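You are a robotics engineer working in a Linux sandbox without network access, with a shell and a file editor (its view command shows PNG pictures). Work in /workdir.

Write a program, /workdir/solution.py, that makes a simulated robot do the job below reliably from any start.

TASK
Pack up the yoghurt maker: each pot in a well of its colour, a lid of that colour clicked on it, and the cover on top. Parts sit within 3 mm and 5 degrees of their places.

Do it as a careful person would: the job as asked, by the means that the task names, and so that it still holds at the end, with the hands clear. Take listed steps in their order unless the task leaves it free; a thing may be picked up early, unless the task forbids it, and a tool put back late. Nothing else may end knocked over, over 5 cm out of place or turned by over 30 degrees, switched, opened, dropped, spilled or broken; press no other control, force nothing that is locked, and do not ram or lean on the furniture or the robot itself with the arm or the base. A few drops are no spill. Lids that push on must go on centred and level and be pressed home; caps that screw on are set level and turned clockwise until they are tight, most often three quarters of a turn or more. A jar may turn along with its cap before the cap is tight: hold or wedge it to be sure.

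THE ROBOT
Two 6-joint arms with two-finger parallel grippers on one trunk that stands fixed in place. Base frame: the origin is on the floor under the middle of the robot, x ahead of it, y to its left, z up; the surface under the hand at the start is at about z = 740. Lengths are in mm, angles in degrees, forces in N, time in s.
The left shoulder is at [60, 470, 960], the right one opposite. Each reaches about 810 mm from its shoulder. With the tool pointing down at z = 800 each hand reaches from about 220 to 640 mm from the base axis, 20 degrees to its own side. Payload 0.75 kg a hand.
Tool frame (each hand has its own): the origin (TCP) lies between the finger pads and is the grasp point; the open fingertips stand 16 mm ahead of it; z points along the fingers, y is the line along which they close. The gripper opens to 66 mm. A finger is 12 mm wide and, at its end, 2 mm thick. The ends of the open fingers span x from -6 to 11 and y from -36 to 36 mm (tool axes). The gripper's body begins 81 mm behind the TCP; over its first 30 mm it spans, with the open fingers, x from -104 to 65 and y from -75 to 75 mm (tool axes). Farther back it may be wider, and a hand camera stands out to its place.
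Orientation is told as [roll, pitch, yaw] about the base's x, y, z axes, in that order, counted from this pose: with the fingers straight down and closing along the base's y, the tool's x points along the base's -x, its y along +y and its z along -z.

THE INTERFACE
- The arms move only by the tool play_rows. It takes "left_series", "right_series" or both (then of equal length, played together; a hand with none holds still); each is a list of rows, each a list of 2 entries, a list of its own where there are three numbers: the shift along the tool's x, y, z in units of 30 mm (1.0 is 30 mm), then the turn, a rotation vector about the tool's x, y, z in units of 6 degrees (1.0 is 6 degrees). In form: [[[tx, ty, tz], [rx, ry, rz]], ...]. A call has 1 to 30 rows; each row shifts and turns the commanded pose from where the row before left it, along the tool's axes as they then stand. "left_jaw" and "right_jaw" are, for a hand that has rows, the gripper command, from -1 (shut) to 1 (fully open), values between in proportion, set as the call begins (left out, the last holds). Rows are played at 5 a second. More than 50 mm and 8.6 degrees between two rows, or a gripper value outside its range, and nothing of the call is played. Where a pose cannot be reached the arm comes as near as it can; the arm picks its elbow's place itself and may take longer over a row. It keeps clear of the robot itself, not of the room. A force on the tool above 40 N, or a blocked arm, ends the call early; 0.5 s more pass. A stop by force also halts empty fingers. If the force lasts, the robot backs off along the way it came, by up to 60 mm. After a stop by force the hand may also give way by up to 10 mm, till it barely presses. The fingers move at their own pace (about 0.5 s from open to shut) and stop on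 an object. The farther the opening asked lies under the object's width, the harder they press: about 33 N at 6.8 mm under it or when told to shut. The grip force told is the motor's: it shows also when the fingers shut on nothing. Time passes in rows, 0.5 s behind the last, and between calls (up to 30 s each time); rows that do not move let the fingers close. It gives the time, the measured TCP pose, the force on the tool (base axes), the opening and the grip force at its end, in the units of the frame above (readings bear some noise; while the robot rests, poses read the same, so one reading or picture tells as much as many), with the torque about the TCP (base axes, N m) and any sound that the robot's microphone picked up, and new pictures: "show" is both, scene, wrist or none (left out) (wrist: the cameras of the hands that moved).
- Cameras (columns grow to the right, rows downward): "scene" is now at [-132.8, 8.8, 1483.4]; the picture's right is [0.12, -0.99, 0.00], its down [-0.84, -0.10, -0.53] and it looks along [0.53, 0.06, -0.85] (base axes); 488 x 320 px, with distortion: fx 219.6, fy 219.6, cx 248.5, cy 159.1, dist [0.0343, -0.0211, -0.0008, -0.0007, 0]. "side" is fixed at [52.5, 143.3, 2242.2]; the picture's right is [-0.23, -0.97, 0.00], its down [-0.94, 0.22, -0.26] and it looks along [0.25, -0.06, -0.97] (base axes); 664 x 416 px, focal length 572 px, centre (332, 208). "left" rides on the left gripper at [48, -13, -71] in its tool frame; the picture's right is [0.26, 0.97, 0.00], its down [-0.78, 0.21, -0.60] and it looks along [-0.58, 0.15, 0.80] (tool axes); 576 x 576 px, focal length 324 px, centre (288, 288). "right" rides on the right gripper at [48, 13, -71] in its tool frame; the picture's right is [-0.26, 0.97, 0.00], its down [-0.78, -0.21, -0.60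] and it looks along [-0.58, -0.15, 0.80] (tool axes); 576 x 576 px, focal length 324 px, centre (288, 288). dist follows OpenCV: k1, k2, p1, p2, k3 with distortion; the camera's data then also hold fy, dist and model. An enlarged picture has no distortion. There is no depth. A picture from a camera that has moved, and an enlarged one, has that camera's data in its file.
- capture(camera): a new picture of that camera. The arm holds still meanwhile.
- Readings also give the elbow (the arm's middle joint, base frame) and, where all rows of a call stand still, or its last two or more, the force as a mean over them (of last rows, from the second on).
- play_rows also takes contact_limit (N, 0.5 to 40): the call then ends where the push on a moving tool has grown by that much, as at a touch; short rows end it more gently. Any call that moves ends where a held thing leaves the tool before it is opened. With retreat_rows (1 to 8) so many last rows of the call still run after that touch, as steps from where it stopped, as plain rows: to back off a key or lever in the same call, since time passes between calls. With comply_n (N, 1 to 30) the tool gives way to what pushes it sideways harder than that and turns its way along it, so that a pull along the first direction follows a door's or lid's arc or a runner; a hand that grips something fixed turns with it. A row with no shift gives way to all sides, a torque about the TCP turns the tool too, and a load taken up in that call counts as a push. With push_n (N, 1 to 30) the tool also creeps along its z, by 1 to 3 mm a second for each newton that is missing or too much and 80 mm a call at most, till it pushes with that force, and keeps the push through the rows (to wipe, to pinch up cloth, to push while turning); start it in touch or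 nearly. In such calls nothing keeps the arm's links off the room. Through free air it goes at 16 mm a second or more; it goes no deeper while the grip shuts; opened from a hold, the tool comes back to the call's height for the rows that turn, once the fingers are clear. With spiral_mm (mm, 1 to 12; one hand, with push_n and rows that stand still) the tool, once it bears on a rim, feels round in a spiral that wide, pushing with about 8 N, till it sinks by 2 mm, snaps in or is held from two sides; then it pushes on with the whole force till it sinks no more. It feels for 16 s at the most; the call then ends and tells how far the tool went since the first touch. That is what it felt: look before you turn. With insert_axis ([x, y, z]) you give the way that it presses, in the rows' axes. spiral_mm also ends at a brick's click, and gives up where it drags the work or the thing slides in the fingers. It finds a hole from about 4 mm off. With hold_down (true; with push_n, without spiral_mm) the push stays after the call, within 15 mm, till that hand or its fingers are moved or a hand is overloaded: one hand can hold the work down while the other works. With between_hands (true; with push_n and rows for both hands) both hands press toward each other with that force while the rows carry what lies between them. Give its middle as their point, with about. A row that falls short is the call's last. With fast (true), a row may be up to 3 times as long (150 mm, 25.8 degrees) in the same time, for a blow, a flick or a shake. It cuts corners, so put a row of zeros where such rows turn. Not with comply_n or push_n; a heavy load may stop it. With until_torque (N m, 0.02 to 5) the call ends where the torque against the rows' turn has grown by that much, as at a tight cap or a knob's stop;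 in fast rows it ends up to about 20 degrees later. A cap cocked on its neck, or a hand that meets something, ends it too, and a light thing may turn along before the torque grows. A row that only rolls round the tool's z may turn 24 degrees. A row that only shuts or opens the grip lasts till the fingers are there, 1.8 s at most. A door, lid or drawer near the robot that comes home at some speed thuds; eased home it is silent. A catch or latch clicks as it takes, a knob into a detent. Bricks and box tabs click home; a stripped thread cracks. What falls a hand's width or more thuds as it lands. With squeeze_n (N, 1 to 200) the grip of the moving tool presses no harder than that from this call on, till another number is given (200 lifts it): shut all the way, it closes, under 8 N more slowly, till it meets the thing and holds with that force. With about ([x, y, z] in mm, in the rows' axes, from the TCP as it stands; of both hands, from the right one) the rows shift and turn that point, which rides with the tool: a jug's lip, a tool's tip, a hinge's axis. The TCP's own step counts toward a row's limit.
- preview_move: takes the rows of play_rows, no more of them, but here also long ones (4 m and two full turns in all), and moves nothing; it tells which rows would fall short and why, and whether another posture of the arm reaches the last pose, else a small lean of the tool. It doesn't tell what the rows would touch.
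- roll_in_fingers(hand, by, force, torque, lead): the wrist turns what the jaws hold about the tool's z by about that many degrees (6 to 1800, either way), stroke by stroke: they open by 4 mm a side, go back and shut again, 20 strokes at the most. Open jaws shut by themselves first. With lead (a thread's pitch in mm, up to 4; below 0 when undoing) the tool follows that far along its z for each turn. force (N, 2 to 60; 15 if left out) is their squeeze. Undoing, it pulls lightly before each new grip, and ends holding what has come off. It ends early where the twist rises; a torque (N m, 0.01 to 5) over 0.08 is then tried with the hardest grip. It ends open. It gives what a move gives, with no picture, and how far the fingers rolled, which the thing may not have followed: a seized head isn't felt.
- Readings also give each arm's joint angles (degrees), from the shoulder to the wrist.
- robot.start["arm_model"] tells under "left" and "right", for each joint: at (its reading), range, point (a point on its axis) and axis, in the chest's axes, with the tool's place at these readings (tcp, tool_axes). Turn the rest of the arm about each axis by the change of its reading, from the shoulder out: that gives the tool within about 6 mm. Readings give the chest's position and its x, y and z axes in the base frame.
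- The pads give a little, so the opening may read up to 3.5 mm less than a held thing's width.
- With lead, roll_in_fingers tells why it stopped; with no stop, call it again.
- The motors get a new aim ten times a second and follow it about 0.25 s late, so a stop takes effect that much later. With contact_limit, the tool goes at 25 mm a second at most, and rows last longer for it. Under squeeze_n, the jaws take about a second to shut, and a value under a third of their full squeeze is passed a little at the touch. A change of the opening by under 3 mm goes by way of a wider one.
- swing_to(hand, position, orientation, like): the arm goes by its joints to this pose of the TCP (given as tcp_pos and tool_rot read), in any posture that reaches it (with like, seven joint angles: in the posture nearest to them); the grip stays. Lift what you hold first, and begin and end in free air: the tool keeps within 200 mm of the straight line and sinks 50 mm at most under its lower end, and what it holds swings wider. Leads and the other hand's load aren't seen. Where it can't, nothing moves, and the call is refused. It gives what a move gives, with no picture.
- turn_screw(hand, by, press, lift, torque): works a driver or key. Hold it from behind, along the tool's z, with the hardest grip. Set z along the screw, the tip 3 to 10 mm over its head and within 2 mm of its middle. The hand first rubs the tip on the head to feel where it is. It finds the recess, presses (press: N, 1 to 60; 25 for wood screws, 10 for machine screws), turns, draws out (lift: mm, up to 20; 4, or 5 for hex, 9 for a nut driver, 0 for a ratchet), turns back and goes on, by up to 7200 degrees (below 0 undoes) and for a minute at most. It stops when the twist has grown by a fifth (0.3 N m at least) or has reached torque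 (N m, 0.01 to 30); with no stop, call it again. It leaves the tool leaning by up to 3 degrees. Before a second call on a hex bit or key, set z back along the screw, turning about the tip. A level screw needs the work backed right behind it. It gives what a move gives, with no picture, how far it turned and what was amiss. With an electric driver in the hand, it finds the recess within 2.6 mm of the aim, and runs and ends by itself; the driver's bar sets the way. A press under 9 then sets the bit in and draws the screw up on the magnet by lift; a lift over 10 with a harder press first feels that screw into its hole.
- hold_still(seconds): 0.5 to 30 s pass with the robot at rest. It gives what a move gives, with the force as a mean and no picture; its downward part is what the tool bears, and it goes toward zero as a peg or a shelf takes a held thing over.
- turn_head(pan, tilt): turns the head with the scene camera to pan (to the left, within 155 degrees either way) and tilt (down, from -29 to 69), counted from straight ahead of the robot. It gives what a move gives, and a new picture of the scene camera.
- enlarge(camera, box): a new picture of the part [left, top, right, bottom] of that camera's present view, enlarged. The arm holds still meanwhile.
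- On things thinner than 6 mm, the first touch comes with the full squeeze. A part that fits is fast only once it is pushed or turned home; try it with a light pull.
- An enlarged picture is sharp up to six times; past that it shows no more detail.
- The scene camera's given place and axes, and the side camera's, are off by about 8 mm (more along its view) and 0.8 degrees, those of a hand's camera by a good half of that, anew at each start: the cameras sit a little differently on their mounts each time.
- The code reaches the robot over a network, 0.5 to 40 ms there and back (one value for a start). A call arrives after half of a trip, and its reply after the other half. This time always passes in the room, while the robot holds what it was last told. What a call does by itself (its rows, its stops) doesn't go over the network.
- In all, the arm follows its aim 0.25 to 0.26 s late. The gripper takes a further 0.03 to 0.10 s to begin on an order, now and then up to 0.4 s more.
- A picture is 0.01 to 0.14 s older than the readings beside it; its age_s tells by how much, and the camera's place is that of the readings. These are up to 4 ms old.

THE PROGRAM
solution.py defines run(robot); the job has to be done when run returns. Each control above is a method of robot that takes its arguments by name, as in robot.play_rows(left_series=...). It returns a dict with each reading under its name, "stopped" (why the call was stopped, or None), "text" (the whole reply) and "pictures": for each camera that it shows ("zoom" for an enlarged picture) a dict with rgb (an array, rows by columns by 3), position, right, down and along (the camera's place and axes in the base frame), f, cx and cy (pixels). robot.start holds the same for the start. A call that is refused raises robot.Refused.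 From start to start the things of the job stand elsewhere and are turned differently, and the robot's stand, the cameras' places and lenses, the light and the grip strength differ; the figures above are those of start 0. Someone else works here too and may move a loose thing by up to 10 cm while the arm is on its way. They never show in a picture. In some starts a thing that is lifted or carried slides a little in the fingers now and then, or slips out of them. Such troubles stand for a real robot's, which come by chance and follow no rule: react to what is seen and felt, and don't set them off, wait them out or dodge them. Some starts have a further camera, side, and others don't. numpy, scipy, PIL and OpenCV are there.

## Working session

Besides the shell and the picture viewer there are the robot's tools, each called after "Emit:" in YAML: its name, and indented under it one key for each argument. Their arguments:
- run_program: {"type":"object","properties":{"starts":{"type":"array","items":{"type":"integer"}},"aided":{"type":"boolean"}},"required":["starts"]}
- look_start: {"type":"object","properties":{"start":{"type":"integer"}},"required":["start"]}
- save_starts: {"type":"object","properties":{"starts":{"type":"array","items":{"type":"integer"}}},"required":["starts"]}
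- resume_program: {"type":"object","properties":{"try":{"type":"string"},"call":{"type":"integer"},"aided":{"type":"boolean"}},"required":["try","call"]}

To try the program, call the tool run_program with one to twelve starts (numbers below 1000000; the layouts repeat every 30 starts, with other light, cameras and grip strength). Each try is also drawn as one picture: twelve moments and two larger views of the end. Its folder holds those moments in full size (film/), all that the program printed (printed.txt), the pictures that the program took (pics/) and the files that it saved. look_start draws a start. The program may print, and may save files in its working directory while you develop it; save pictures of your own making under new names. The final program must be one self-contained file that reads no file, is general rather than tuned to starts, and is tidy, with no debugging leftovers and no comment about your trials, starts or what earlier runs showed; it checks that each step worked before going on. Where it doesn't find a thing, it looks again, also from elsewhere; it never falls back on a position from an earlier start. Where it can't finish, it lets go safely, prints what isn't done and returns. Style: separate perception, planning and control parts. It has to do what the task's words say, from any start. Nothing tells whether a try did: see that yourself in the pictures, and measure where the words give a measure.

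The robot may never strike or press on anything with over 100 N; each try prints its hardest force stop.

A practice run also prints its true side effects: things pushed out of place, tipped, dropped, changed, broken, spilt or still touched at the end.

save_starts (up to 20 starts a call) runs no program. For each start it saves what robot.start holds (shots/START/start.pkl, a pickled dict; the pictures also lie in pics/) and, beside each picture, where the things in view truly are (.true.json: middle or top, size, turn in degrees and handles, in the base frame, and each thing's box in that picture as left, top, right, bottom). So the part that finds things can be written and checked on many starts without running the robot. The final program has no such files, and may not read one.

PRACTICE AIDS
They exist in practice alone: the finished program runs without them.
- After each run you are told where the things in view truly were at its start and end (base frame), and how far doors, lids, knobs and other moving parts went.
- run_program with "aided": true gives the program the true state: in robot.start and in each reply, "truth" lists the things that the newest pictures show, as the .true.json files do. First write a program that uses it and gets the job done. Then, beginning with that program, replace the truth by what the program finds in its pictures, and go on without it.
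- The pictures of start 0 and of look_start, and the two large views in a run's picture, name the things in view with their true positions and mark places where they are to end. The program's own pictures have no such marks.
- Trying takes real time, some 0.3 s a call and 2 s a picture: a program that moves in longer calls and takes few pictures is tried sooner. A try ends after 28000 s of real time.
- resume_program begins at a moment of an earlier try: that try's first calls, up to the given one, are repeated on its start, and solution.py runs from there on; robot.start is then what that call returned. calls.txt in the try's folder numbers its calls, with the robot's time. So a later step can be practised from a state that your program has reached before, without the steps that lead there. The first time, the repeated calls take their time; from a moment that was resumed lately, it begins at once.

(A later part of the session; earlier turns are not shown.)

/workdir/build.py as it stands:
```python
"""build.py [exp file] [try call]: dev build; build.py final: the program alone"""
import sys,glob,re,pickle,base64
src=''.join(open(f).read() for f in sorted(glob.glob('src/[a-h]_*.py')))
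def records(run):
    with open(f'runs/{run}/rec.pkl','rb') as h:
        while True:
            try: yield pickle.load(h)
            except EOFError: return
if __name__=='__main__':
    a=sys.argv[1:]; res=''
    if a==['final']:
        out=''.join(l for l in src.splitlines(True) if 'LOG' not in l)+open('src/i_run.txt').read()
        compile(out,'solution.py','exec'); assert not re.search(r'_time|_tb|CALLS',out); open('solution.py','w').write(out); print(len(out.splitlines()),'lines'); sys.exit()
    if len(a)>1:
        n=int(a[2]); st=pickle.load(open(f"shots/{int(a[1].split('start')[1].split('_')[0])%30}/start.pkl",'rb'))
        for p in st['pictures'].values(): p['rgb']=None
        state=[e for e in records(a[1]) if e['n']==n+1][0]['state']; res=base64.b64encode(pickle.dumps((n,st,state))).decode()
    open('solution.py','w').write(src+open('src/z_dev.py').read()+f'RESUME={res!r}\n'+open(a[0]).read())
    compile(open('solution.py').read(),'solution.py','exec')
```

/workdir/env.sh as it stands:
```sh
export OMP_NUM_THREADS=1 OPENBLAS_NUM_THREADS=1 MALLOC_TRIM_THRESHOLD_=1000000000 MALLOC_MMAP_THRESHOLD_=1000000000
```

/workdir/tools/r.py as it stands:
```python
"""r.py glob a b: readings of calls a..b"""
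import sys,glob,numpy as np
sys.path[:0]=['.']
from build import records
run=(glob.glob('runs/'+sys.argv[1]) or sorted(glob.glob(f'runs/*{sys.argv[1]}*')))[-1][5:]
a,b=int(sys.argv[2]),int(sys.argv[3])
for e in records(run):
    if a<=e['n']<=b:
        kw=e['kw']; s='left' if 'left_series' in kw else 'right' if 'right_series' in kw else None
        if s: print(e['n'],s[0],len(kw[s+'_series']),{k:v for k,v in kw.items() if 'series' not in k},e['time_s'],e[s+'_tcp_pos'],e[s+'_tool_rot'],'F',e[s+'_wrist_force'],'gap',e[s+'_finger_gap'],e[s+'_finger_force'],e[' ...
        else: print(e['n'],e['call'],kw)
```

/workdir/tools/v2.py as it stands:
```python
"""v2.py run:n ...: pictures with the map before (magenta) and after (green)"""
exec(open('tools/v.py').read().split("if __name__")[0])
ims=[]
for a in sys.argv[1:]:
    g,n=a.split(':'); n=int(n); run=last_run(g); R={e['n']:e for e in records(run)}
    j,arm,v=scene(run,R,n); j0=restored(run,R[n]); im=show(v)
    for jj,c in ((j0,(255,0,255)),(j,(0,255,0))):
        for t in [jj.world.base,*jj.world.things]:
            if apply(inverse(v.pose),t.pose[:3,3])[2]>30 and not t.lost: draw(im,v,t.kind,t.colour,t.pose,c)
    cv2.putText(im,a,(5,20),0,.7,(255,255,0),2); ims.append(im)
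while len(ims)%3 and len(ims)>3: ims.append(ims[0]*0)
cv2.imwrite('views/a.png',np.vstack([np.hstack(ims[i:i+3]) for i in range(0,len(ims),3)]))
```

Emit:
run_program:
  starts: [23,25,26,27,28,29,1,0,2,22]

```text
start 23: the program ran to its end; ended at 797 s after 462 calls; force stops 0; side effects: none; picture: runs/049_start23/film.png
truly, at the start (base frame, mm): yoghurt maker base middle [469.0, 280.0, 767.0], turned -90.0 degrees; yoghurt pot middle [364.0, 6.0, 782.0], turned 132.0 degrees; yoghurt pot middle [361.0, -206.0, 774.0], turned -44.0 degrees; yoghurt pot middle [625.0, 306.0, 774.0], turned 111.0 degrees; yoghurt pot middle [374.0, 103.0, 782.0], turned -105.0 degrees; yoghurt pot middle [580.0, 100.0, 782.0], turned -91.0 degrees; yoghurt pot middle [324.0, -92.0, 782.0], turned 118.0 degrees; clear cover middle [511.0, 662.0, 790.0], turned 112.0 degrees; pot lid middle [334.0, 581.0, 756.0], turned -106.0 degrees; pot lid middle [457.0, 102.0, 756.0], turned 19.0 degrees; pot lid middle [335.0, 725.0, 753.0], turned -91.0 degrees; pot lid middle [456.0, 16.0, 756.0], turned 78.0 degrees; pot lid middle [556.0, -180.0, 752.0], turned 90.0 degrees; pot lid middle [531.0, 447.0, 756.0], turned -99.0 degrees; parts board middle [444.0, -11.0, 744.0], turned -93.0 degrees; parts board middle [449.0, 570.0, 744.0], turned -90.0 degrees
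truly, at the end (base frame, mm): yoghurt maker base middle [469.0, 280.0, 767.0], turned -90.0 degrees; yoghurt pot middle [508.0, 281.0, 796.0], turned 146.0 degrees; yoghurt pot middle [431.0, 279.0, 796.0], turned -40.0 degrees; yoghurt pot middle [429.0, 210.0, 796.0], turned 152.0 degrees; yoghurt pot middle [507.0, 350.0, 796.0], turned -100.0 degrees; yoghurt pot middle [430.0, 350.0, 796.0], turned -107.0 degrees; yoghurt pot middle [508.0, 210.0, 796.0], turned 154.0 degrees; clear cover middle [511.0, 662.0, 790.0], turned 112.0 degrees; pot lid middle [508.0, 281.0, 830.0], turned 79.0 degrees; pot lid middle [508.0, 210.0, 830.0], turned 62.0 degrees; pot lid middle [429.0, 210.0, 830.0], turned -128.0 degrees; pot lid middle [507.0, 350.0, 830.0], turned 148.0 degrees; pot lid middle [430.0, 350.0, 830.0], turned -156.0 degrees; pot lid middle [431.0, 279.0, 830.0], turned -63.0 degrees
Setback: staged drop.
Setback: the red lid is not where it was.
Setback: staged drop.
Setback: staged drop.

start 25: the program ran to its end; ended at 988 s after 508 calls; force stops 0; side effects: none; picture: runs/049_start25/film.png
truly, at the start (base frame, mm): yoghurt maker base middle [412.0, 81.0, 767.0], turned 90.0 degrees; yoghurt pot middle [378.0, -440.0, 774.0], turned -83.0 degrees; yoghurt pot middle [520.0, -296.0, 782.0], turned -78.0 degrees; yoghurt pot middle [560.0, 75.0, 774.0], turned 3.0 degrees; yoghurt pot middle [611.0, -457.0, 774.0], turned 150.0 degrees; yoghurt pot middle [581.0, -2.0, 774.0], turned -12.0 degrees; yoghurt pot middle [700.0, -233.0, 774.0], turned 133.0 degrees; clear cover middle [550.0, 366.0, 790.0], turned -86.0 degrees; pot lid middle [314.0, 351.0, 756.0], turned 95.0 degrees; pot lid middle [422.0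, -206.0, 756.0], turned 109.0 degrees; pot lid middle [456.0, 571.0, 748.0], turned 178.0 degrees; pot lid middle [343.0, -110.0, 756.0], turned 120.0 degrees; pot lid middle [328.0, -223.0, 756.0], turned -171.0 degrees; pot lid middle [602.0, 160.0, 748.0], turned -164.0 degrees; parts board middle [426.0, -204.0, 744.0], turned -89.0 degrees; parts board middle [441.0, 363.0, 744.0], turned -88.0 degrees
truly, at the end (base frame, mm): yoghurt maker base middle [412.0, 81.0, 767.0], turned 90.0 degrees; yoghurt pot middle [450.0, 11.0, 796.0], turned 14.0 degrees; yoghurt pot middle [373.0, 151.0, 796.0], turned 34.0 degrees; yoghurt pot middle [373.0, 10.0, 796.0], turned -25.0 degrees; yoghurt pot middle [452.0, 151.0, 796.0], turned -160.0 degrees; yoghurt pot middle [373.0, 81.0, 796.0], turned -4.0 degrees; yoghurt pot middle [451.0, 80.0, 796.0], turned 168.0 degrees; clear cover middle [550.0, 366.0, 790.0], turned -86.0 degrees; pot lid middle [450.0, 11.0, 830.0], turned 0.0 degrees; pot lid middle [373.0, 151.0, 830.0], turned -124.0 degrees; pot lid middle [452.0, 151.0, 830.0], turned 154.0 degrees; pot lid middle [373.0, 10.0, 830.0], turned 126.0 degrees; pot lid middle [373.0, 81.0, 830.0], turned -143.0 degrees; pot lid middle [451.0, 80.0, 830.0], turned 150.0 degrees
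Setback: staged drop.
Setback: the red lid is not where it was.
Setback: staged drop.
Setback: no lid is in sight and in reach.
Setback: staged drop.

start 26: the program ran to its end; ended at 1131 s after 579 calls; force stops 0; side effects: none; picture: runs/049_start26/film.png
truly, at the start (base frame, mm): yoghurt maker base middle [392.0, 133.0, 767.0], turned 92.0 degrees; yoghurt pot middle [530.0, -390.0, 774.0], turned 16.0 degrees; yoghurt pot middle [537.0, -190.0, 782.0], turned 161.0 degrees; yoghurt pot middle [556.0, 107.0, 774.0], turned 66.0 degrees; yoghurt pot middle [428.0, -136.0, 782.0], turned 128.0 degrees; yoghurt pot middle [674.0, -174.0, 774.0], turned -153.0 degrees; yoghurt pot middle [433.0, -306.0, 780.0], turned -58.0 degrees; clear cover middle [495.0, 492.0, 790.0], turned -84.0 degrees; pot lid middle [344.0, 420.0, 756.0], turned -90.0 degrees; pot lid middle [542.0, 231.0, 748.0], turned 89.0 degrees; pot lid middle [317.0, 521.0, 756.0], turned 159.0 degrees; pot lid middle [511.0, -49.0, 756.0], turned -108.0 degrees; pot lid middle [363.0, -406.0, 748.0], turned 143.0 degrees; pot lid middle [344.0, 328.0, 756.0], turned -90.0 degrees; parts board middle [441.0, -154.0, 744.0], turned -91.0 degrees; parts board middle [449.0, 420.0, 744.0], turned -90.0 degrees
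truly, at the end (base frame, mm): yoghurt maker base middle [392.0, 133.0, 767.0], turned 92.0 degrees; yoghurt pot middle [352.0, 132.0, 796.0], turned 90.0 degrees; yoghurt pot middle [431.0, 135.0, 796.0], turned -166.0 degrees; yoghurt pot middle [427.0, 205.0, 796.0], turned 77.0 degrees; yoghurt pot middle [355.0, 62.0, 796.0], turned 146.0 degrees; yoghurt pot middle [433.0, 64.0, 796.0], turned -124.0 degrees; yoghurt pot middle [350.0, 201.0, 796.0], turned -19.0 degrees; clear cover middle [495.0, 492.0, 790.0], turned -84.0 degrees; pot lid middle [433.0, 64.0, 830.0], turned -118.0 degrees; pot lid middle [350.0, 201.0, 830.0], turned 63.0 degrees; pot lid middle [355.0, 62.0, 830.0], turned 75.0 degrees; pot lid middle [427.0, 205.0, 830.0], turned 35.0 degrees; pot lid middle [352.0, 132.0, 830.0], turned -180.0 degrees; pot lid middle [431.0, 135.0, 830.0], turned -96.0 degrees; parts board middle [449.0, 420.0, 744.0], turned -90.0 degrees
Setback: the left hand has come down on something.
Setback: staged drop.
Setback: the left hand has come down on something.
Setback: staged drop.
Setback: staged drop.

start 27: the program ran to its end; ended at 999 s after 541 calls; force stops 0; side effects: none; picture: runs/049_start27/film.png
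truly, at the start (base frame, mm): yoghurt maker base middle [351.0, 161.0, 767.0], turned 3.0 degrees; yoghurt pot middle [545.0, 13.0, 774.0], turned 42.0 degrees; yoghurt pot middle [483.0, -286.0, 782.0], turned -88.0 degrees; yoghurt pot middle [562.0, 135.0, 774.0], turned 86.0 degrees; yoghurt pot middle [383.0, -249.0, 782.0], turned -1.0 degrees; yoghurt pot middle [627.0, -294.0, 774.0], turned 109.0 degrees; yoghurt pot middle [673.0, -188.0, 774.0], turned -77.0 degrees; clear cover middle [447.0, 420.0, 790.0], turned -90.0 degrees; pot lid middle [547.0, 229.0, 748.0], turned -141.0 degrees; pot lid middle [325.0, -152.0, 756.0], turned 62.0 degrees; pot lid middle [294.0, 512.0, 756.0], turned -90.0 degrees; pot lid middle [445.0, -449.0, 748.0], turned 74.0 degrees; pot lid middle [444.0, -60.0, 756.0], turned -93.0 degrees; pot lid middle [278.0, 629.0, 748.0], turned 95.0 degrees; parts board middle [383.0, -147.0, 744.0], turned -93.0 degrees; parts board middle [399.0, 420.0, 744.0], turned -90.0 degrees
truly, at the end (base frame, mm): yoghurt maker base middle [351.0, 161.0, 767.0], turned 3.0 degrees; yoghurt pot middle [349.0, 200.0, 796.0], turned 73.0 degrees; yoghurt pot middle [353.0, 122.0, 796.0], turned -78.0 degrees; yoghurt pot middle [423.0, 126.0, 796.0], turned 69.0 degrees; yoghurt pot middle [279.0, 197.0, 796.0], turned 31.0 degrees; yoghurt pot middle [283.0, 119.0, 796.0], turned 144.0 degrees; yoghurt pot middle [420.0, 202.0, 796.0], turned -16.0 degrees; clear cover middle [447.0, 420.0, 790.0], turned -90.0 degrees; pot lid middle [283.0, 119.0, 830.0], turned -152.0 degrees; pot lid middle [420.0, 202.0, 830.0], turned -5.0 degrees; pot lid middle [423.0, 126.0, 830.0], turned -145.0 degrees; pot lid middle [279.0, 197.0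, 830.0], turned -80.0 degrees; pot lid middle [349.0, 200.0, 830.0], turned -92.0 degrees; pot lid middle [353.0, 122.0, 830.0], turned 59.0 degrees; parts board middle [399.0, 420.0, 744.0], turned -90.0 degrees
Setback: the left arm was stopped: stopped in row 11 (left hand): the held thing left the tool; the commanded pose is now the measured one.
Setback: staged drop.
Setback: staged drop.
Setback: staged drop.

start 28: the program ran to its end; ended at 802 s after 410 calls; force stops 0; side effects: none; picture: runs/049_start28/film.png
truly, at the start (base frame, mm): yoghurt maker base middle [419.0, 130.0, 767.0], turned -90.0 degrees; yoghurt pot middle [591.0, -396.0, 774.0], turned 106.0 degrees; yoghurt pot middle [392.0, -273.0, 782.0], turned -96.0 degrees; yoghurt pot middle [270.0, 87.0, 774.0], turned -149.0 degrees; yoghurt pot middle [400.0, -180.0, 782.0], turned 54.0 degrees; yoghurt pot middle [413.0, -88.0, 782.0], turned 143.0 degrees; yoghurt pot middle [569.0, -142.0, 778.0], turned 88.0 degrees; clear cover middle [472.0, 413.0, 790.0], turned -93.0 degrees; pot lid middle [293.0, 432.0, 756.0], turned -128.0 degrees; pot lid middle [301.0, -68.0, 756.0], turned -90.0 degrees; pot lid middle [325.0, 530.0, 756.0], turned 111.0 degrees; pot lid middle [279.0, -172.0, 756.0], turned 157.0 degrees; pot lid middle [310.0, -289.0, 756.0], turned -89.0 degrees; pot lid middle [314.0, 329.0, 756.0], turned -93.0 degrees; parts board middle [399.0, -160.0, 744.0], turned -90.0 degrees; yoghurt maker leaflet middle [731.0, 163.0, 873.0], turned -87.0 degrees
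truly, at the end (base frame, mm): yoghurt maker base middle [419.0, 130.0, 767.0], turned -90.0 degrees; yoghurt pot middle [379.0, 201.0, 796.0], turned -175.0 degrees; yoghurt pot middle [380.0, 131.0, 796.0], turned 16.0 degrees; yoghurt pot middle [380.0, 60.0, 796.0], turned -161.0 degrees; yoghurt pot middle [458.0, 200.0, 796.0], turned 85.0 degrees; yoghurt pot middle [459.0, 130.0, 796.0], turned 161.0 degrees; yoghurt pot middle [457.0, 60.0, 796.0], turned 79.0 degrees; clear cover middle [472.0, 413.0, 790.0], turned -93.0 degrees; pot lid middle [421.0, 261.0, 769.0], turned -179.0 degrees; pot lid middle [457.0, 60.0, 830.0], turned -60.0 degrees; pot lid middle [325.0, 530.0, 756.0], turned 111.0 degrees; pot lid middle [325.0, 0.0, 769.0], turned 180.0 degrees; pot lid middle [459.0, 130.0, 830.0], turned -84.0 degrees; pot lid middle [314.0, 329.0, 756.0], turned -93.0 degrees; parts board middle [424.0, 415.0, 744.0], turned -93.0 degrees
Setback: staged drop.
Setback: staged drop.
Setback: the blue lid is not where it was.
Setback: the blue lid is not where it was.
Setback: the blue lid is not where it was.
Setback: the blue lid is not where it was.

start 29: the program ran to its end; ended at 1116 s after 564 calls; force stops 0; side effects: none; picture: runs/049_start29/film.png
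truly, at the start (base frame, mm): yoghurt maker base middle [469.0, 80.0, 767.0], turned -90.0 degrees; yoghurt pot middle [460.0, -500.0, 774.0], turned -35.0 degrees; yoghurt pot middle [530.0, -369.0, 780.0], turned 127.0 degrees; yoghurt pot middle [635.0, 65.0, 774.0], turned 13.0 degrees; yoghurt pot middle [431.0, -291.0, 782.0], turned -119.0 degrees; yoghurt pot middle [747.0, -207.0, 774.0], turned 34.0 degrees; yoghurt pot middle [557.0, -128.0, 782.0], turned 0.0 degrees; clear cover middle [497.0, 370.0, 790.0], turned -90.0 degrees; pot lid middle [344.0, 370.0, 756.0], turned -90.0 degrees; pot lid middle [310.0, -110.0, 756.0], turned 36.0 degrees; pot lid middle [343.0, 577.0, 748.0], turned -156.0 degrees; pot lid middle [328.0, -210.0, 756.0], turned -91.0 degrees; pot lid middle [429.0, -137.0, 756.0], turned 179.0 degrees; pot lid middle [329.0, 252.0, 756.0], turned 168.0 degrees; parts board middle [426.0, -212.0, 744.0], turned -91.0 degrees; parts board middle [449.0, 370.0, 744.0], turned -90.0 degrees
truly, at the end (base frame, mm): yoghurt maker base middle [469.0, 80.0, 767.0], turned -90.0 degrees; yoghurt pot middle [508.0, 79.0, 796.0], turned -47.0 degrees; yoghurt pot middle [430.0, 81.0, 796.0], turned -141.0 degrees; yoghurt pot middle [507.0, 151.0, 796.0], turned 1.0 degrees; yoghurt pot middle [430.0, 11.0, 796.0], turned -93.0 degrees; yoghurt pot middle [430.0, 151.0, 796.0], turned -48.0 degrees; yoghurt pot middle [508.0, 10.0, 796.0], turned 12.0 degrees; clear cover middle [497.0, 370.0, 790.0], turned -90.0 degrees; pot lid middle [430.0, 151.0, 830.0], turned -105.0 degrees; pot lid middle [508.0, 10.0, 830.0], turned 58.0 degrees; pot lid middle [430.0, 11.0, 830.0], turned -177.0 degrees; pot lid middle [507.0, 151.0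, 830.0], turned 52.0 degrees; pot lid middle [508.0, 79.0, 830.0], turned 78.0 degrees; pot lid middle [430.0, 81.0, 830.0], turned 160.0 degrees
Setback: staged drop.
Setback: staged drop.
Setback: staged drop.

start 1: the program ran to its end; ended at 800 s after 463 calls; force stops 0; side effects: none; picture: runs/049_start1/film.png
truly, at the start (base frame, mm): yoghurt maker base middle [469.0, 330.0, 767.0], turned -90.0 degrees; yoghurt pot middle [538.0, -20.0, 782.0], turned 39.0 degrees; yoghurt pot middle [330.0, 280.0, 774.0], turned 82.0 degrees; yoghurt pot middle [449.0, 132.0, 782.0], turned -90.0 degrees; yoghurt pot middle [633.0, 189.0, 774.0], turned 161.0 degrees; yoghurt pot middle [606.0, 101.0, 780.0], turned 146.0 degrees; yoghurt pot middle [600.0, -122.0, 778.0], turned 40.0 degrees; clear cover middle [497.0, 620.0, 790.0], turned -90.0 degrees; pot lid middle [434.0, 881.0, 748.0], turned 114.0 degrees; pot lid middle [626.0, 322.0, 748.0], turned 14.0 degrees; pot lid middle [316.0, 619.0, 756.0], turned -63.0 degrees; pot lid middle [415.0, 41.0, 756.0], turned 177.0 degrees; pot lid middle [348.0, -167.0, 748.0], turned 159.0 degrees; pot lid middle [323.0, 533.0, 756.0], turned -90.0 degrees; parts board middle [449.0, 40.0, 744.0], turned -90.0 degrees; yoghurt maker leaflet middle [786.0, 323.0, 873.0], turned -92.0 degrees
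truly, at the end (base frame, mm): yoghurt maker base middle [469.0, 330.0, 767.0], turned -90.0 degrees; yoghurt pot middle [429.0, 401.0, 796.0], turned 143.0 degrees; yoghurt pot middle [509.0, 260.0, 796.0], turned 72.0 degrees; yoghurt pot middle [507.0, 400.0, 796.0], turned -95.0 degrees; yoghurt pot middle [430.0, 260.0, 796.0], turned 138.0 degrees; yoghurt pot middle [508.0, 331.0, 796.0], turned 115.0 degrees; yoghurt pot middle [430.0, 331.0, 796.0], turned 107.0 degrees; clear cover middle [497.0, 620.0, 790.0], turned -90.0 degrees; pot lid middle [508.0, 331.0, 830.0], turned 99.0 degrees; pot lid middle [430.0, 331.0, 830.0], turned -23.0 degrees; pot lid middle [507.0, 400.0, 830.0], turned -132.0 degrees; pot lid middle [430.0, 260.0, 830.0], turned 117.0 degrees; pot lid middle [429.0, 401.0, 830.0], turned -68.0 degrees; pot lid middle [509.0, 260.0, 830.0], turned -138.0 degrees
Setback: staged drop.
Setback: staged drop.
Setback: staged drop.

start 0: the program ran to its end; ended at 1631 s after 649 calls; force stops 0; side effects: none; picture: runs/049_start0/film.png
truly, at the start (base frame, mm): yoghurt maker base middle [509.0, 129.0, 767.0], turned 177.0 degrees; yoghurt pot middle [537.0, -138.0, 782.0], turned 77.0 degrees; yoghurt pot middle [657.0, -311.0, 774.0], turned -46.0 degrees; yoghurt pot middle [552.0, -422.0, 774.0], turned -177.0 degrees; yoghurt pot middle [722.0, -205.0, 774.0], turned -80.0 degrees; yoghurt pot middle [591.0, -44.0, 782.0], turned -159.0 degrees; yoghurt pot middle [330.0, -183.0, 782.0], turned -99.0 degrees; clear cover middle [504.0, 418.0, 790.0], turned -89.0 degrees; pot lid middle [328.0, 381.0, 756.0], turned -3.0 degrees; pot lid middle [309.0, 51.0, 748.0], turned -67.0 degrees;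 pot lid middle [319.0, 562.0, 753.0], turned 91.0 degrees; pot lid middle [445.0, -60.0, 756.0], turned 142.0 degrees; pot lid middle [374.0, -443.0, 748.0], turned -75.0 degrees; pot lid middle [347.0, 297.0, 756.0], turned -74.0 degrees; parts board middle [449.0, -160.0, 744.0], turned -90.0 degrees; parts board middle [456.0, 417.0, 744.0], turned -89.0 degrees
truly, at the end (base frame, mm): yoghurt maker base middle [509.0, 129.0, 767.0], turned 177.0 degrees; yoghurt pot middle [580.0, 164.0, 796.0], turned 127.0 degrees; yoghurt pot middle [437.0, 94.0, 796.0], turned -5.0 degrees; yoghurt pot middle [576.0, 86.0, 796.0], turned 174.0 degrees; yoghurt pot middle [441.0, 171.0, 796.0], turned -35.0 degrees; yoghurt pot middle [507.0, 90.0, 796.0], turned -148.0 degrees; yoghurt pot middle [512.0, 168.0, 796.0], turned -97.0 degrees; clear cover middle [504.0, 416.0, 790.0], turned -89.0 degrees; pot lid middle [489.0, 261.0, 753.0], turned 67.0 degrees; pot lid middle [512.0, 168.0, 830.0], turned -148.0 degrees; pot lid middle [355.0, 320.0, 756.0], turned 84.0 degrees; pot lid middle [576.0, 86.0, 830.0], turned 150.0 degrees; pot lid middle [580.0, 164.0, 830.0], turned -55.0 degrees; pot lid middle [465.0, 200.0, 815.0], turned -69.0 degrees; parts board middle [456.0, 415.0, 744.0], turned -89.0 degrees
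Setback: staged drop.
Setback: the fingers missed the yellow lid.
Setback: staged drop.
Setback: the yellow lid is not where it was.
Setback: the fingers missed the yellow lid.

start 2: the program ran to its end; ended at 1268 s after 627 calls; force stops 0; side effects: none; picture: runs/049_start2/film.png
truly, at the start (base frame, mm): yoghurt maker base middle [467.0, 179.0, 767.0], turned -94.0 degrees; yoghurt pot middle [562.0, -82.0, 782.0], turned -89.0 degrees; yoghurt pot middle [612.0, 7.0, 779.0], turned 176.0 degrees; yoghurt pot middle [484.0, -15.0, 782.0], turned 167.0 degrees; yoghurt pot middle [563.0, -186.0, 782.0], turned -178.0 degrees; yoghurt pot middle [313.0, -20.0, 782.0], turned -58.0 degrees; yoghurt pot middle [661.0, -279.0, 774.0], turned -42.0 degrees; clear cover middle [504.0, 519.0, 790.0], turned 91.0 degrees; pot lid middle [344.0, 470.0, 756.0], turned -90.0 degrees; pot lid middle [361.0, -248.0, 756.0], turned -120.0 degrees; pot lid middle [367.0, 726.0, 748.0], turned -174.0 degrees; pot lid middle [386.0, -141.0, 756.0], turned -34.0 degrees; pot lid middle [467.0, -116.0, 756.0], turned -88.0 degrees; pot lid middle [325.0, 390.0, 756.0], turned 102.0 degrees; parts board middle [449.0, -110.0, 744.0], turned -90.0 degrees; parts board middle [449.0, 470.0, 744.0], turned -90.0 degrees
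truly, at the end (base frame, mm): yoghurt maker base middle [467.0, 179.0, 767.0], turned -94.0 degrees; yoghurt pot middle [433.0, 252.0, 796.0], turned -56.0 degrees; yoghurt pot middle [428.0, 182.0, 796.0], turned 130.0 degrees; yoghurt pot middle [423.0, 112.0, 796.0], turned 171.0 degrees; yoghurt pot middle [511.0, 246.0, 796.0], turned -141.0 degrees; yoghurt pot middle [506.0, 177.0, 796.0], turned -39.0 degrees; yoghurt pot middle [501.0, 106.0, 796.0], turned 10.0 degrees; clear cover middle [504.0, 519.0, 790.0], turned 91.0 degrees; pot lid middle [433.0, 252.0, 830.0], turned 61.0 degrees; pot lid middle [428.0, 182.0, 830.0], turned 142.0 degrees; pot lid middle [423.0, 112.0, 830.0], turned 108.0 degrees; pot lid middle [511.0, 246.0, 830.0], turned -1.0 degrees; pot lid middle [506.0, 177.0, 830.0], turned -81.0 degrees; pot lid middle [501.0, 106.0, 830.0], turned 141.0 degrees; parts board middle [449.0, 470.0, 744.0], turned -90.0 degrees
Setback: staged drop.
Setback: staged drop.
Setback: staged drop.

start 22: the program ran to its end; ended at 1236 s after 589 calls; force stops 0; side effects: none; picture: runs/049_start22/film.png
truly, at the start (base frame, mm): yoghurt maker base middle [469.0, 180.0, 767.0], turned -90.0 degrees; yoghurt pot middle [698.0, -166.0, 774.0], turned -41.0 degrees; yoghurt pot middle [638.0, 0.0, 774.0], turned -93.0 degrees; yoghurt pot middle [444.0, -82.0, 782.0], turned 180.0 degrees; yoghurt pot middle [616.0, -364.0, 774.0], turned 119.0 degrees; yoghurt pot middle [616.0, 133.0, 774.0], turned 162.0 degrees; yoghurt pot middle [423.0, -332.0, 774.0], turned 12.0 degrees; clear cover middle [555.0, 549.0, 788.0], turned 6.0 degrees; pot lid middle [316.0, 523.0, 756.0], turned 159.0 degrees; pot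 lid middle [329.0, -94.0, 756.0], turned -118.0 degrees; pot lid middle [344.0, 708.0, 748.0], turned 137.0 degrees; pot lid middle [317.0, 207.0, 748.0], turned 83.0 degrees; pot lid middle [593.0, -91.0, 755.0], turned -21.0 degrees; pot lid middle [319.0, 295.0, 748.0], turned -50.0 degrees; parts board middle [443.0, -105.0, 744.0], turned -89.0 degrees; parts board middle [449.0, 470.0, 744.0], turned -90.0 degrees
truly, at the end (base frame, mm): yoghurt maker base middle [469.0, 180.0, 767.0], turned -90.0 degrees; yoghurt pot middle [430.0, 250.0, 796.0], turned 10.0 degrees; yoghurt pot middle [430.0, 179.0, 796.0], turned 13.0 degrees; yoghurt pot middle [430.0, 111.0, 796.0], turned -168.0 degrees; yoghurt pot middle [508.0, 251.0, 796.0], turned -167.0 degrees; yoghurt pot middle [508.0, 181.0, 796.0], turned 161.0 degrees; yoghurt pot middle [508.0, 111.0, 796.0], turned 63.0 degrees; clear cover middle [556.0, 549.0, 788.0], turned 6.0 degrees; pot lid middle [495.0, 334.0, 756.0], turned -112.0 degrees; pot lid middle [508.0, 111.0, 830.0], turned -83.0 degrees; pot lid middle [508.0, 251.0, 830.0], turned -16.0 degrees; pot lid middle [430.0, 111.0, 830.0], turned 66.0 degrees; pot lid middle [508.0, 181.0, 830.0], turned 23.0 degrees; pot lid middle [430.0, 179.0, 830.0], turned -45.0 degrees; parts board middle [449.0, 470.0, 744.0], turned -90.0 degrees
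Setback: staged drop.
Setback: staged drop.
Setback: the red lid is not where it was.
Setback: staged drop.
Setback: the red lid is not where it was.
Setback: no lid is in sight and in reach.
Setback: no lid is in sight and in reach.
Setback: the red lid is not where it was.
Setback: no lid is in sight and in reach.
Setback: no lid is in sight and in reach.
```

```bash
cd /workdir && python build.py final; ./D 049
```

```text
2374 lines
== 049_start0
280 DROPPED red lid [484.15 230.23 847.38]
287 MOVE right red lid None ([350. -70. 748.] 0.00) 7.41 66.00 -10.00
309 MOVE left red lid 5 False 2.09 66.00 15.00
339 SETBACK the fingers missed the yellow lid
352 DROPPED yellow lid [457.06 201.74 854.61]
359   look 4.1s 4 yellow lid [ 7.9  4.3 25. ] tilt 57
359 MOVE left yellow lid 4 False 3.73 66.00 20.00
361 SETBACK the yellow lid is not where it was
365   look 3.4s 5 yellow lid [  1.6  -3.7 -18.8] tilt 63 yellow lid [-13.5 -19.6   0.9]
365 MOVE left yellow lid 4 False 1.74 66.00 7.00
373 SETBACK the fingers missed the yellow lid
649 END False
== 049_start1
265 DROPPED blue lid [510.   229.83 861.16]
272 MOVE left blue lid 2 False 1.90 66.00 -0.00
293 MOVE left blue lid 3 False 3.27 66.00 7.00
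350 DROPPED blue lid [428.17 223.4  858.83]
357 MOVE left blue lid 3 False 1.81 66.00 -0.00
382 MOVE left yellow lid 4 False 4.77 66.00 7.00
434 DROPPED red lid [425.99 310.   860.93]
441 MOVE left red lid 5 False 3.17 66.00 -0.00
463 END []
== 049_start2
279 DROPPED red lid [449.94 257.39 854.06]
286   look 3.1s 2 red lid [ 32.5  22.8 -30.5] tilt 121
286 MOVE left red lid None ([364.87 -24.87 776.5 ] 90.00) 11.49 66.00 118.00
305 MOVE right red lid None ([440. -60. 748.] 0.00) 8.80 66.00 -0.00
357 DROPPED blue lid [372.97 142.61 855.73]
364 MOVE left blue lid 3 False 5.50 66.00 7.00
389 MOVE left blue lid 2 False 8.31 66.00 35.00
398 DROPPED blue lid [564.57 220.5  853.05]
405 MOVE right yellow lid None ([470. -20. 748.] 0.00) 10.11 66.00 -20.00
426 MOVE left yellow lid 4 False 3.36 66.00 15.00
627 END []
== 049_start22
287 DROPPED red lid [509.29 297.88 856.42]
294 MOVE right red lid None ([440. -20. 748.] 0.00) 9.01 66.00 35.00
314 MOVE left red lid 1 False 2.44 66.00 15.00
376 DROPPED blue lid [464.24 325.92 838.7 ]
383   look 2.7s 2 LOST blue lid
385   look 2.6s 2 LOST blue lid
395 MOVE left yellow lid 4 False 3.64 66.00 7.00
416 MOVE left red lid None ([375.13 454.87 776.5 ] 90.00) 13.41 66.00 -122.50
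418 SETBACK the red lid is not where it was
447 DROPPED blue lid [486.05 302.17 854.78]
454 MOVE left blue lid 2 False 10.33 66.00 -0.00
456 MOVE left blue lid None ([364.87 435.13 776.5 ] 90.00) 31.10 66.00 150.00
466 SETBACK the red lid is not where it was
471   look 2.8s 2 LOST red lid
473   look 2.2s 2 LOST red lid
555 SETBACK no lid is in sight and in reach
559 SETBACK no lid is in sight and in reach
577 SETBACK the red lid is not where it was
582 SETBACK no lid is in sight and in reach
586 SETBACK no lid is in sight and in reach
589 END [5]
== 049_start23
239 DROPPED red lid [493.85 315.87 856.27]
246   look 3.0s 3 red lid [ 1.4 -0.1 35.1] tilt 20
246 MOVE left red lid 1 False 2.78 66.00 7.00
248 MOVE left red lid 1 False 2.72 66.00 -0.00
253   look 2.0s 3 red lid [-5.3  2.9 -5.1] tilt 43
255 SETBACK the red lid is not where it was
294 DROPPED blue lid [485.99 249.81 861.84]
301   look 3.5s 3 blue lid [-0.4  0.5 43.5]
301 MOVE left blue lid 2 False 4.09 66.00 15.00
322 MOVE left blue lid 3 False 4.03 66.00 -0.00
408 DROPPED red lid [365.08 312.72 852.66]
415 MOVE left red lid None ([414.87   4.87 776.5 ] 90.00) 13.77 66.00 -130.00
435 MOVE left red lid 5 False 8.25 66.00 -40.00
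462 END []
== 049_start25
198 DROPPED red lid [450.   -51.39 855.73]
205 MOVE left red lid 5 False 3.78 66.00 15.00
229 MOVE right blue lid 2 False 2.09 66.00 7.00
366 SETBACK the red lid is not where it was
418 DROPPED red lid [380.63  50.95 859.63]
426 MOVE right yellow lid 0 False 6.56 66.00 35.00
452 SETBACK no lid is in sight and in reach
456   look 1.3s 0 LOST red lid
458   look 2.1s 0 LOST red lid
468 MOVE left red lid 1 False 3.11 66.00 -0.00
480 DROPPED red lid [379.12  62.83 861.38]
487 MOVE left red lid 1 False 2.45 66.00 -0.00
508 END []
== 049_start26
253 SETBACK the left hand has come down on something
268 DROPPED blue lid [369.16   3.85 854.86]
276 MOVE left blue lid 2 False 2.52 66.00 -10.00
285 SETBACK the left hand has come down on something
288 MOVE left blue lid 2 False 2.56 66.00 -0.00
449 DROPPED blue lid [426.09 159.62 860.92]
456 MOVE left blue lid 3 False 1.88 66.00 -0.00
478 MOVE right red lid 1 False 6.09 66.00 30.00
488 DROPPED red lid [388.71 -12.85 841.83]
495 MOVE right red lid None ([ 464.87 -104.87  776.5 ] 90.00) 12.13 66.00 135.00
497 MOVE right red lid None ([ 464.87 -104.87  776.5 ] 90.00) 12.74 66.00 140.00
579 END []
== 049_start27
 42 SETBACK the left arm was stopped: stopped in row 11 (left hand): the held thing left the tool; the commanded pose is now the measured one
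281 DROPPED yellow lid [475.25 199.32 855.31]
288 MOVE left yellow lid 0 False 2.00 66.00 -0.00
290 MOVE left yellow lid None ([334.87 -84.87 776.5 ] 90.00) 12.32 66.00 -132.50
401 DROPPED red lid [378.03 116.94 861.85]
408 MOVE left red lid 1 False 1.97 66.00 -0.00
431 MOVE right blue lid None ([340. -50. 748.] 0.00) 7.56 66.00 -20.00
461 DROPPED blue lid [329.99  91.85 861.87]
468 MOVE left blue lid 2 False 3.08 66.00 -0.00
470 MOVE right blue lid None ([372.75 -40.   776.5 ] 90.00) 13.42 66.00 -135.00
541 END []
== 049_start28
246 DROPPED red lid [389.21 212.8  855.85]
253   look 3.8s 4 LOST red lid
255   look 2.6s 4 LOST red lid
269 MOVE left red lid 1 False 5.84 66.00 30.00
271 MOVE right red lid None ([320. -70. 748.] 0.00) 7.09 66.00 -10.00
329 DROPPED blue lid [378.27  35.69 855.76]
337 MOVE left blue lid 3 False 2.42 66.00 -10.00
339 SETBACK the blue lid is not where it was
345   look 2.1s 1 LOST blue lid
347   look 1.8s 1 LOST blue lid
359 MOVE right blue lid 3 False 4.89 66.00 20.00
362 SETBACK the blue lid is not where it was
384 SETBACK the blue lid is not where it was
406 SETBACK the blue lid is not where it was
410 END [2, 3, 4, 5]
== 049_start29
246 DROPPED red lid [357.99 218.97 818.56]
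253   look 1.8s 3 red lid [ -8.2 -81.1 -14. ] tilt 169
253 MOVE right red lid 1 False 7.64 66.00 40.00
276 MOVE right blue lid 3 False 3.05 66.00 15.00
286 DROPPED blue lid [407.39 -54.36 855.61]
293 MOVE left blue lid 3 False 3.73 66.00 7.00
316 MOVE right blue lid None ([ 314.87 -114.87  776.5 ] 90.00) 11.26 66.00 140.00
490 DROPPED red lid [379.98 195.84 840.34]
497 MOVE left red lid 5 False 1.71 66.00 -0.00
499 MOVE left red lid None ([350.   377.25 776.5 ] 90.00) 17.74 66.00 -132.50
564 END []
```

```bash
cd /workdir && . ./env.sh; ./L 049_start26 170| awk '$1>=243 && $1<=292'; timeout 100 python tools/r.py 049_start26 249 255 | cut -c1-160; echo; ./L 049_start0 170| awk '$1>=330 && $1<=352'; echo; ./L 049_start28 170| awk '$1>=329'; echo; ./L 049_start22 170| awk '$1>=414 && $1<=422 || $1>=452 && $1<=490 || $1>=553'
```

```text
246   look 0.1s 3 red lid [-0.6  0.3  0.3]
246   left [   0.      0.   -139.09   -0.29   -0.28   -0.  ] True
246 MOVE left blue lid 2 False 2.23 66.00 -0.00
248   look 0.1s 2 blue lid [-0.1 -0.6  0.7]
251   look 0.0s 1 blue lid [ 1.  -0.5 -3.5] tilt 3
253 SETBACK the left hand has come down on something
256 MOVE right blue lid 2 False 2.28 66.00 15.00
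259   look 0.1s 1 blue lid [-0.2  0.2  3.2]
262   look 0.0s 1 blue lid [ 0.5 -0.4  0.3]
266   gap 55.80 [0.58 0.81 0.53] [512.88 -52.92 748.25] 0.01
268 DROPPED blue lid [369.16   3.85 854.86]
270 SETBACK staged drop
276   look 0.2s 2 blue lid [  3.9 -56.1  -5.5] tilt 180
276 MOVE left blue lid 2 False 2.52 66.00 -10.00
278   look 0.1s 2 blue lid [-1.1  0.4  3.4]
281   look 0.0s 1 blue lid [ 0.5  0.8 -1.7] tilt 5
285 SETBACK the left hand has come down on something
288 MOVE left blue lid 2 False 2.56 66.00 -0.00
290   look 0.0s 1 blue lid [-0.1 -1.   1.8]
249 l 4 {'left_jaw': 1.0} 416.6 [322.3, 519.5, 861.4] [0.8, 1.4, -28.6] F [0.9, -0.5, 2.1] gap 65.3 0.1  
250 l 6 {} 418.3 [318.2, 519.0, 796.9] [0.3, 1.2, -28.4] F [1.2, 0.6, 1.5] gap 65.3 0.1  
251 l 1 {'show': 'wrist'} 419.0 [318.0, 519.0, 796.8] [0.3, 1.2, -28.4] F [2.3, 0.2, 2.9] gap 65.3 0.0  
252 l 3 {} 420.2 [319.3, 516.5, 791.3] [1.0, -1.0, -29.2] F [2.1, -0.4, 3.1] gap 65.3 0.2  
253 l 5 {} 421.8 [317.9, 515.8, 765.1] [1.6, -1.9, -29.0] F [-1.0, 0.2, 17.9] gap 65.3 0.3  
254 l 4 {'left_jaw': 1.0} 423.1 [317.9, 515.8, 765.1] [1.6, -1.9, -29.0] F [-0.6, 1.1, 18.9] gap 65.3 0.0  
255 l 7 {} 425.0 [313.8, 515.7, 808.0] [1.7, -1.9, -29.0] F [-1.0, 0.5, -5.1] gap 65.3 0.0  

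331   look 0.1s 2 red lid [ 0.5 -0.6 -0.1]
331   left [ -0.     0.   142.18  -0.45   0.4   -0.  ] True
331 MOVE left yellow lid 4 False 1.76 66.00 -0.00
333   look 0.1s 2 yellow lid [-4.  -4.6 -1.2] tilt 14
336   look 0.0s 1 yellow lid [  2.5   1.7 -10.4] tilt 17
339   gap 0.00 [ 1.1 -3.4  4.5] [302.69  54.82 749.11] 16.79
339 SETBACK the fingers missed the yellow lid
343 MOVE left yellow lid 4 False 1.77 66.00 -0.00
345   look 0.2s 3 yellow lid [ 1.1  0.4 -2.2]
348   look 0.1s 2 yellow lid [-0.6  0.7  1.6]
350   gap 55.50 [-0.38 -0.25 -0.15] [342.62 296.5  747.27] 0.02
352 DROPPED yellow lid [457.06 201.74 854.61]

329 DROPPED blue lid [378.27  35.69 855.76]
331 SETBACK staged drop
337   look 0.2s 2 blue lid [-46.9 -36.  -41.9]
337 MOVE left blue lid 3 False 2.42 66.00 -10.00
339   look 0.0s 0 UNSEEN blue lid
339 SETBACK the blue lid is not where it was
345   look 2.1s 1 LOST blue lid
347   look 1.8s 1 LOST blue lid
355   survey ['blue lid'] 1
357   look 2.3s 1 LOST blue lid
359   look 2.6s 2
359 MOVE right blue lid 3 False 4.89 66.00 20.00
362   look 0.1s 0 UNSEEN blue lid
362 SETBACK the blue lid is not where it was
367   look 2.2s 1 LOST blue lid
369   look 1.8s 1 LOST blue lid
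377   survey ['blue lid'] 1
379   look 2.2s 1 LOST blue lid
381   look 0.1s 2
381 MOVE right blue lid 3 False 4.84 66.00 20.00
384   look 0.1s 0 UNSEEN blue lid
384 SETBACK the blue lid is not where it was
389   look 2.4s 1 LOST blue lid
391   look 1.7s 1 LOST blue lid
399   survey ['blue lid'] 1
401   look 2.2s 1 LOST blue lid
403   look 0.1s 2
403 MOVE right blue lid 3 False 4.85 66.00 20.00
406   look 0.1s 0 UNSEEN blue lid
406 SETBACK the blue lid is not where it was
410 END [2, 3, 4, 5]

416   look 0.1s 2 yellow lid [ 0.6  0.4 -0.1]
416   left [-0.   -0.   42.15  0.73 -0.04  0.  ] True
416 MOVE left red lid None ([375.13 454.87 776.5 ] 90.00) 13.41 66.00 -122.50
418   look 1.5s 1 LOST red lid UNSEEN red lid
418 SETBACK the red lid is not where it was
422   look 3.2s 2 LOST red lid
454   look 0.5s 3 blue lid [-17.4  80.8 -52.1] tilt 6 red lid [-320.5  139.3   -0.9] tilt 170
454 MOVE left blue lid 2 False 10.33 66.00 -0.00
456   look 0.1s 1 blue lid [ -2.1  -4.6 -10.1] tilt 171
456 MOVE left blue lid None ([364.87 435.13 776.5 ] 90.00) 31.10 66.00 150.00
458   look 0.2s 1 blue lid [-4.3 -2.8 -2.1] tilt 180
458 MOVE left blue lid None ([364.87 435.13 776.5 ] 90.00) 48.71 66.00 150.00
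461   look 0.2s 2 blue lid [ 1.5  4.1 -0.9] tilt 164
461 MOVE left blue lid None ([364.87 435.13 776.5 ] 90.00) 31.39 66.00 150.00
463   look 0.2s 1 blue lid [-0.3 -1.4  2.1] tilt 180
463 MOVE left red lid None ([370.   497.25 776.5 ] 90.00) 15.93 66.00 -135.00
466   look 0.1s 1 UNSEEN red lid
466 SETBACK the red lid is not where it was
471   look 2.8s 2 LOST red lid
473   look 2.2s 2 LOST red lid
481   survey ['red lid'] 1
483   look 2.9s 2 LOST red lid
485   look 2.1s 2 LOST red lid
487   look 3.3s 3 LOST red lid
489   look 1.4s 0 LOST red lid
555   look 0.2s 3 blue lid [ 0.2  0.3 -0.5] red lid [ -71.7 -192.4    5. ] tilt 14
555   left [-0.    0.   63.71  0.18  0.26  0.  ] True
555 SETBACK no lid is in sight and in reach
559   look 0.2s 1 red lid [ 35.7 144.8   4.3] tilt 21
559 SETBACK no lid is in sight and in reach
563   look 1.5s 0 LOST red lid
565   look 0.8s 0 LOST red lid
573   survey ['red lid'] 1
575   look 0.3s 2 red lid [-285.5  184.3  -11.6] tilt 180
575 MOVE left red lid None ([447.25 390.   776.5 ] 90.00) 34.17 66.00 -135.00
577   look 0.2s 0 UNSEEN red lid
577 SETBACK the red lid is not where it was
582   look 0.2s 2 red lid [ 293.8 -239.4    7.3] tilt 6
582 SETBACK no lid is in sight and in reach
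586   look 0.2s 1 red lid [  -7.3 -130.4   -0.1] tilt 9
586 SETBACK no lid is in sight and in reach
589 END [5]
```

```bash
cd /workdir && . ./env.sh; timeout 250 python tools/v2.py 049_start26:251 049_start0:333 049_start0:336 049_start22:418 049_start22:466 049_start22:577 049_start28:339 049_start28:359 049_start28:362; python -c "
import cv2;i=cv2.imread('views/a.png');cv2.imwrite('views/a.png',cv2.resize(i,None,fx=.85,fy=.85,interpolation=cv2.INTER_AREA))"
```

```text
(no output)
```

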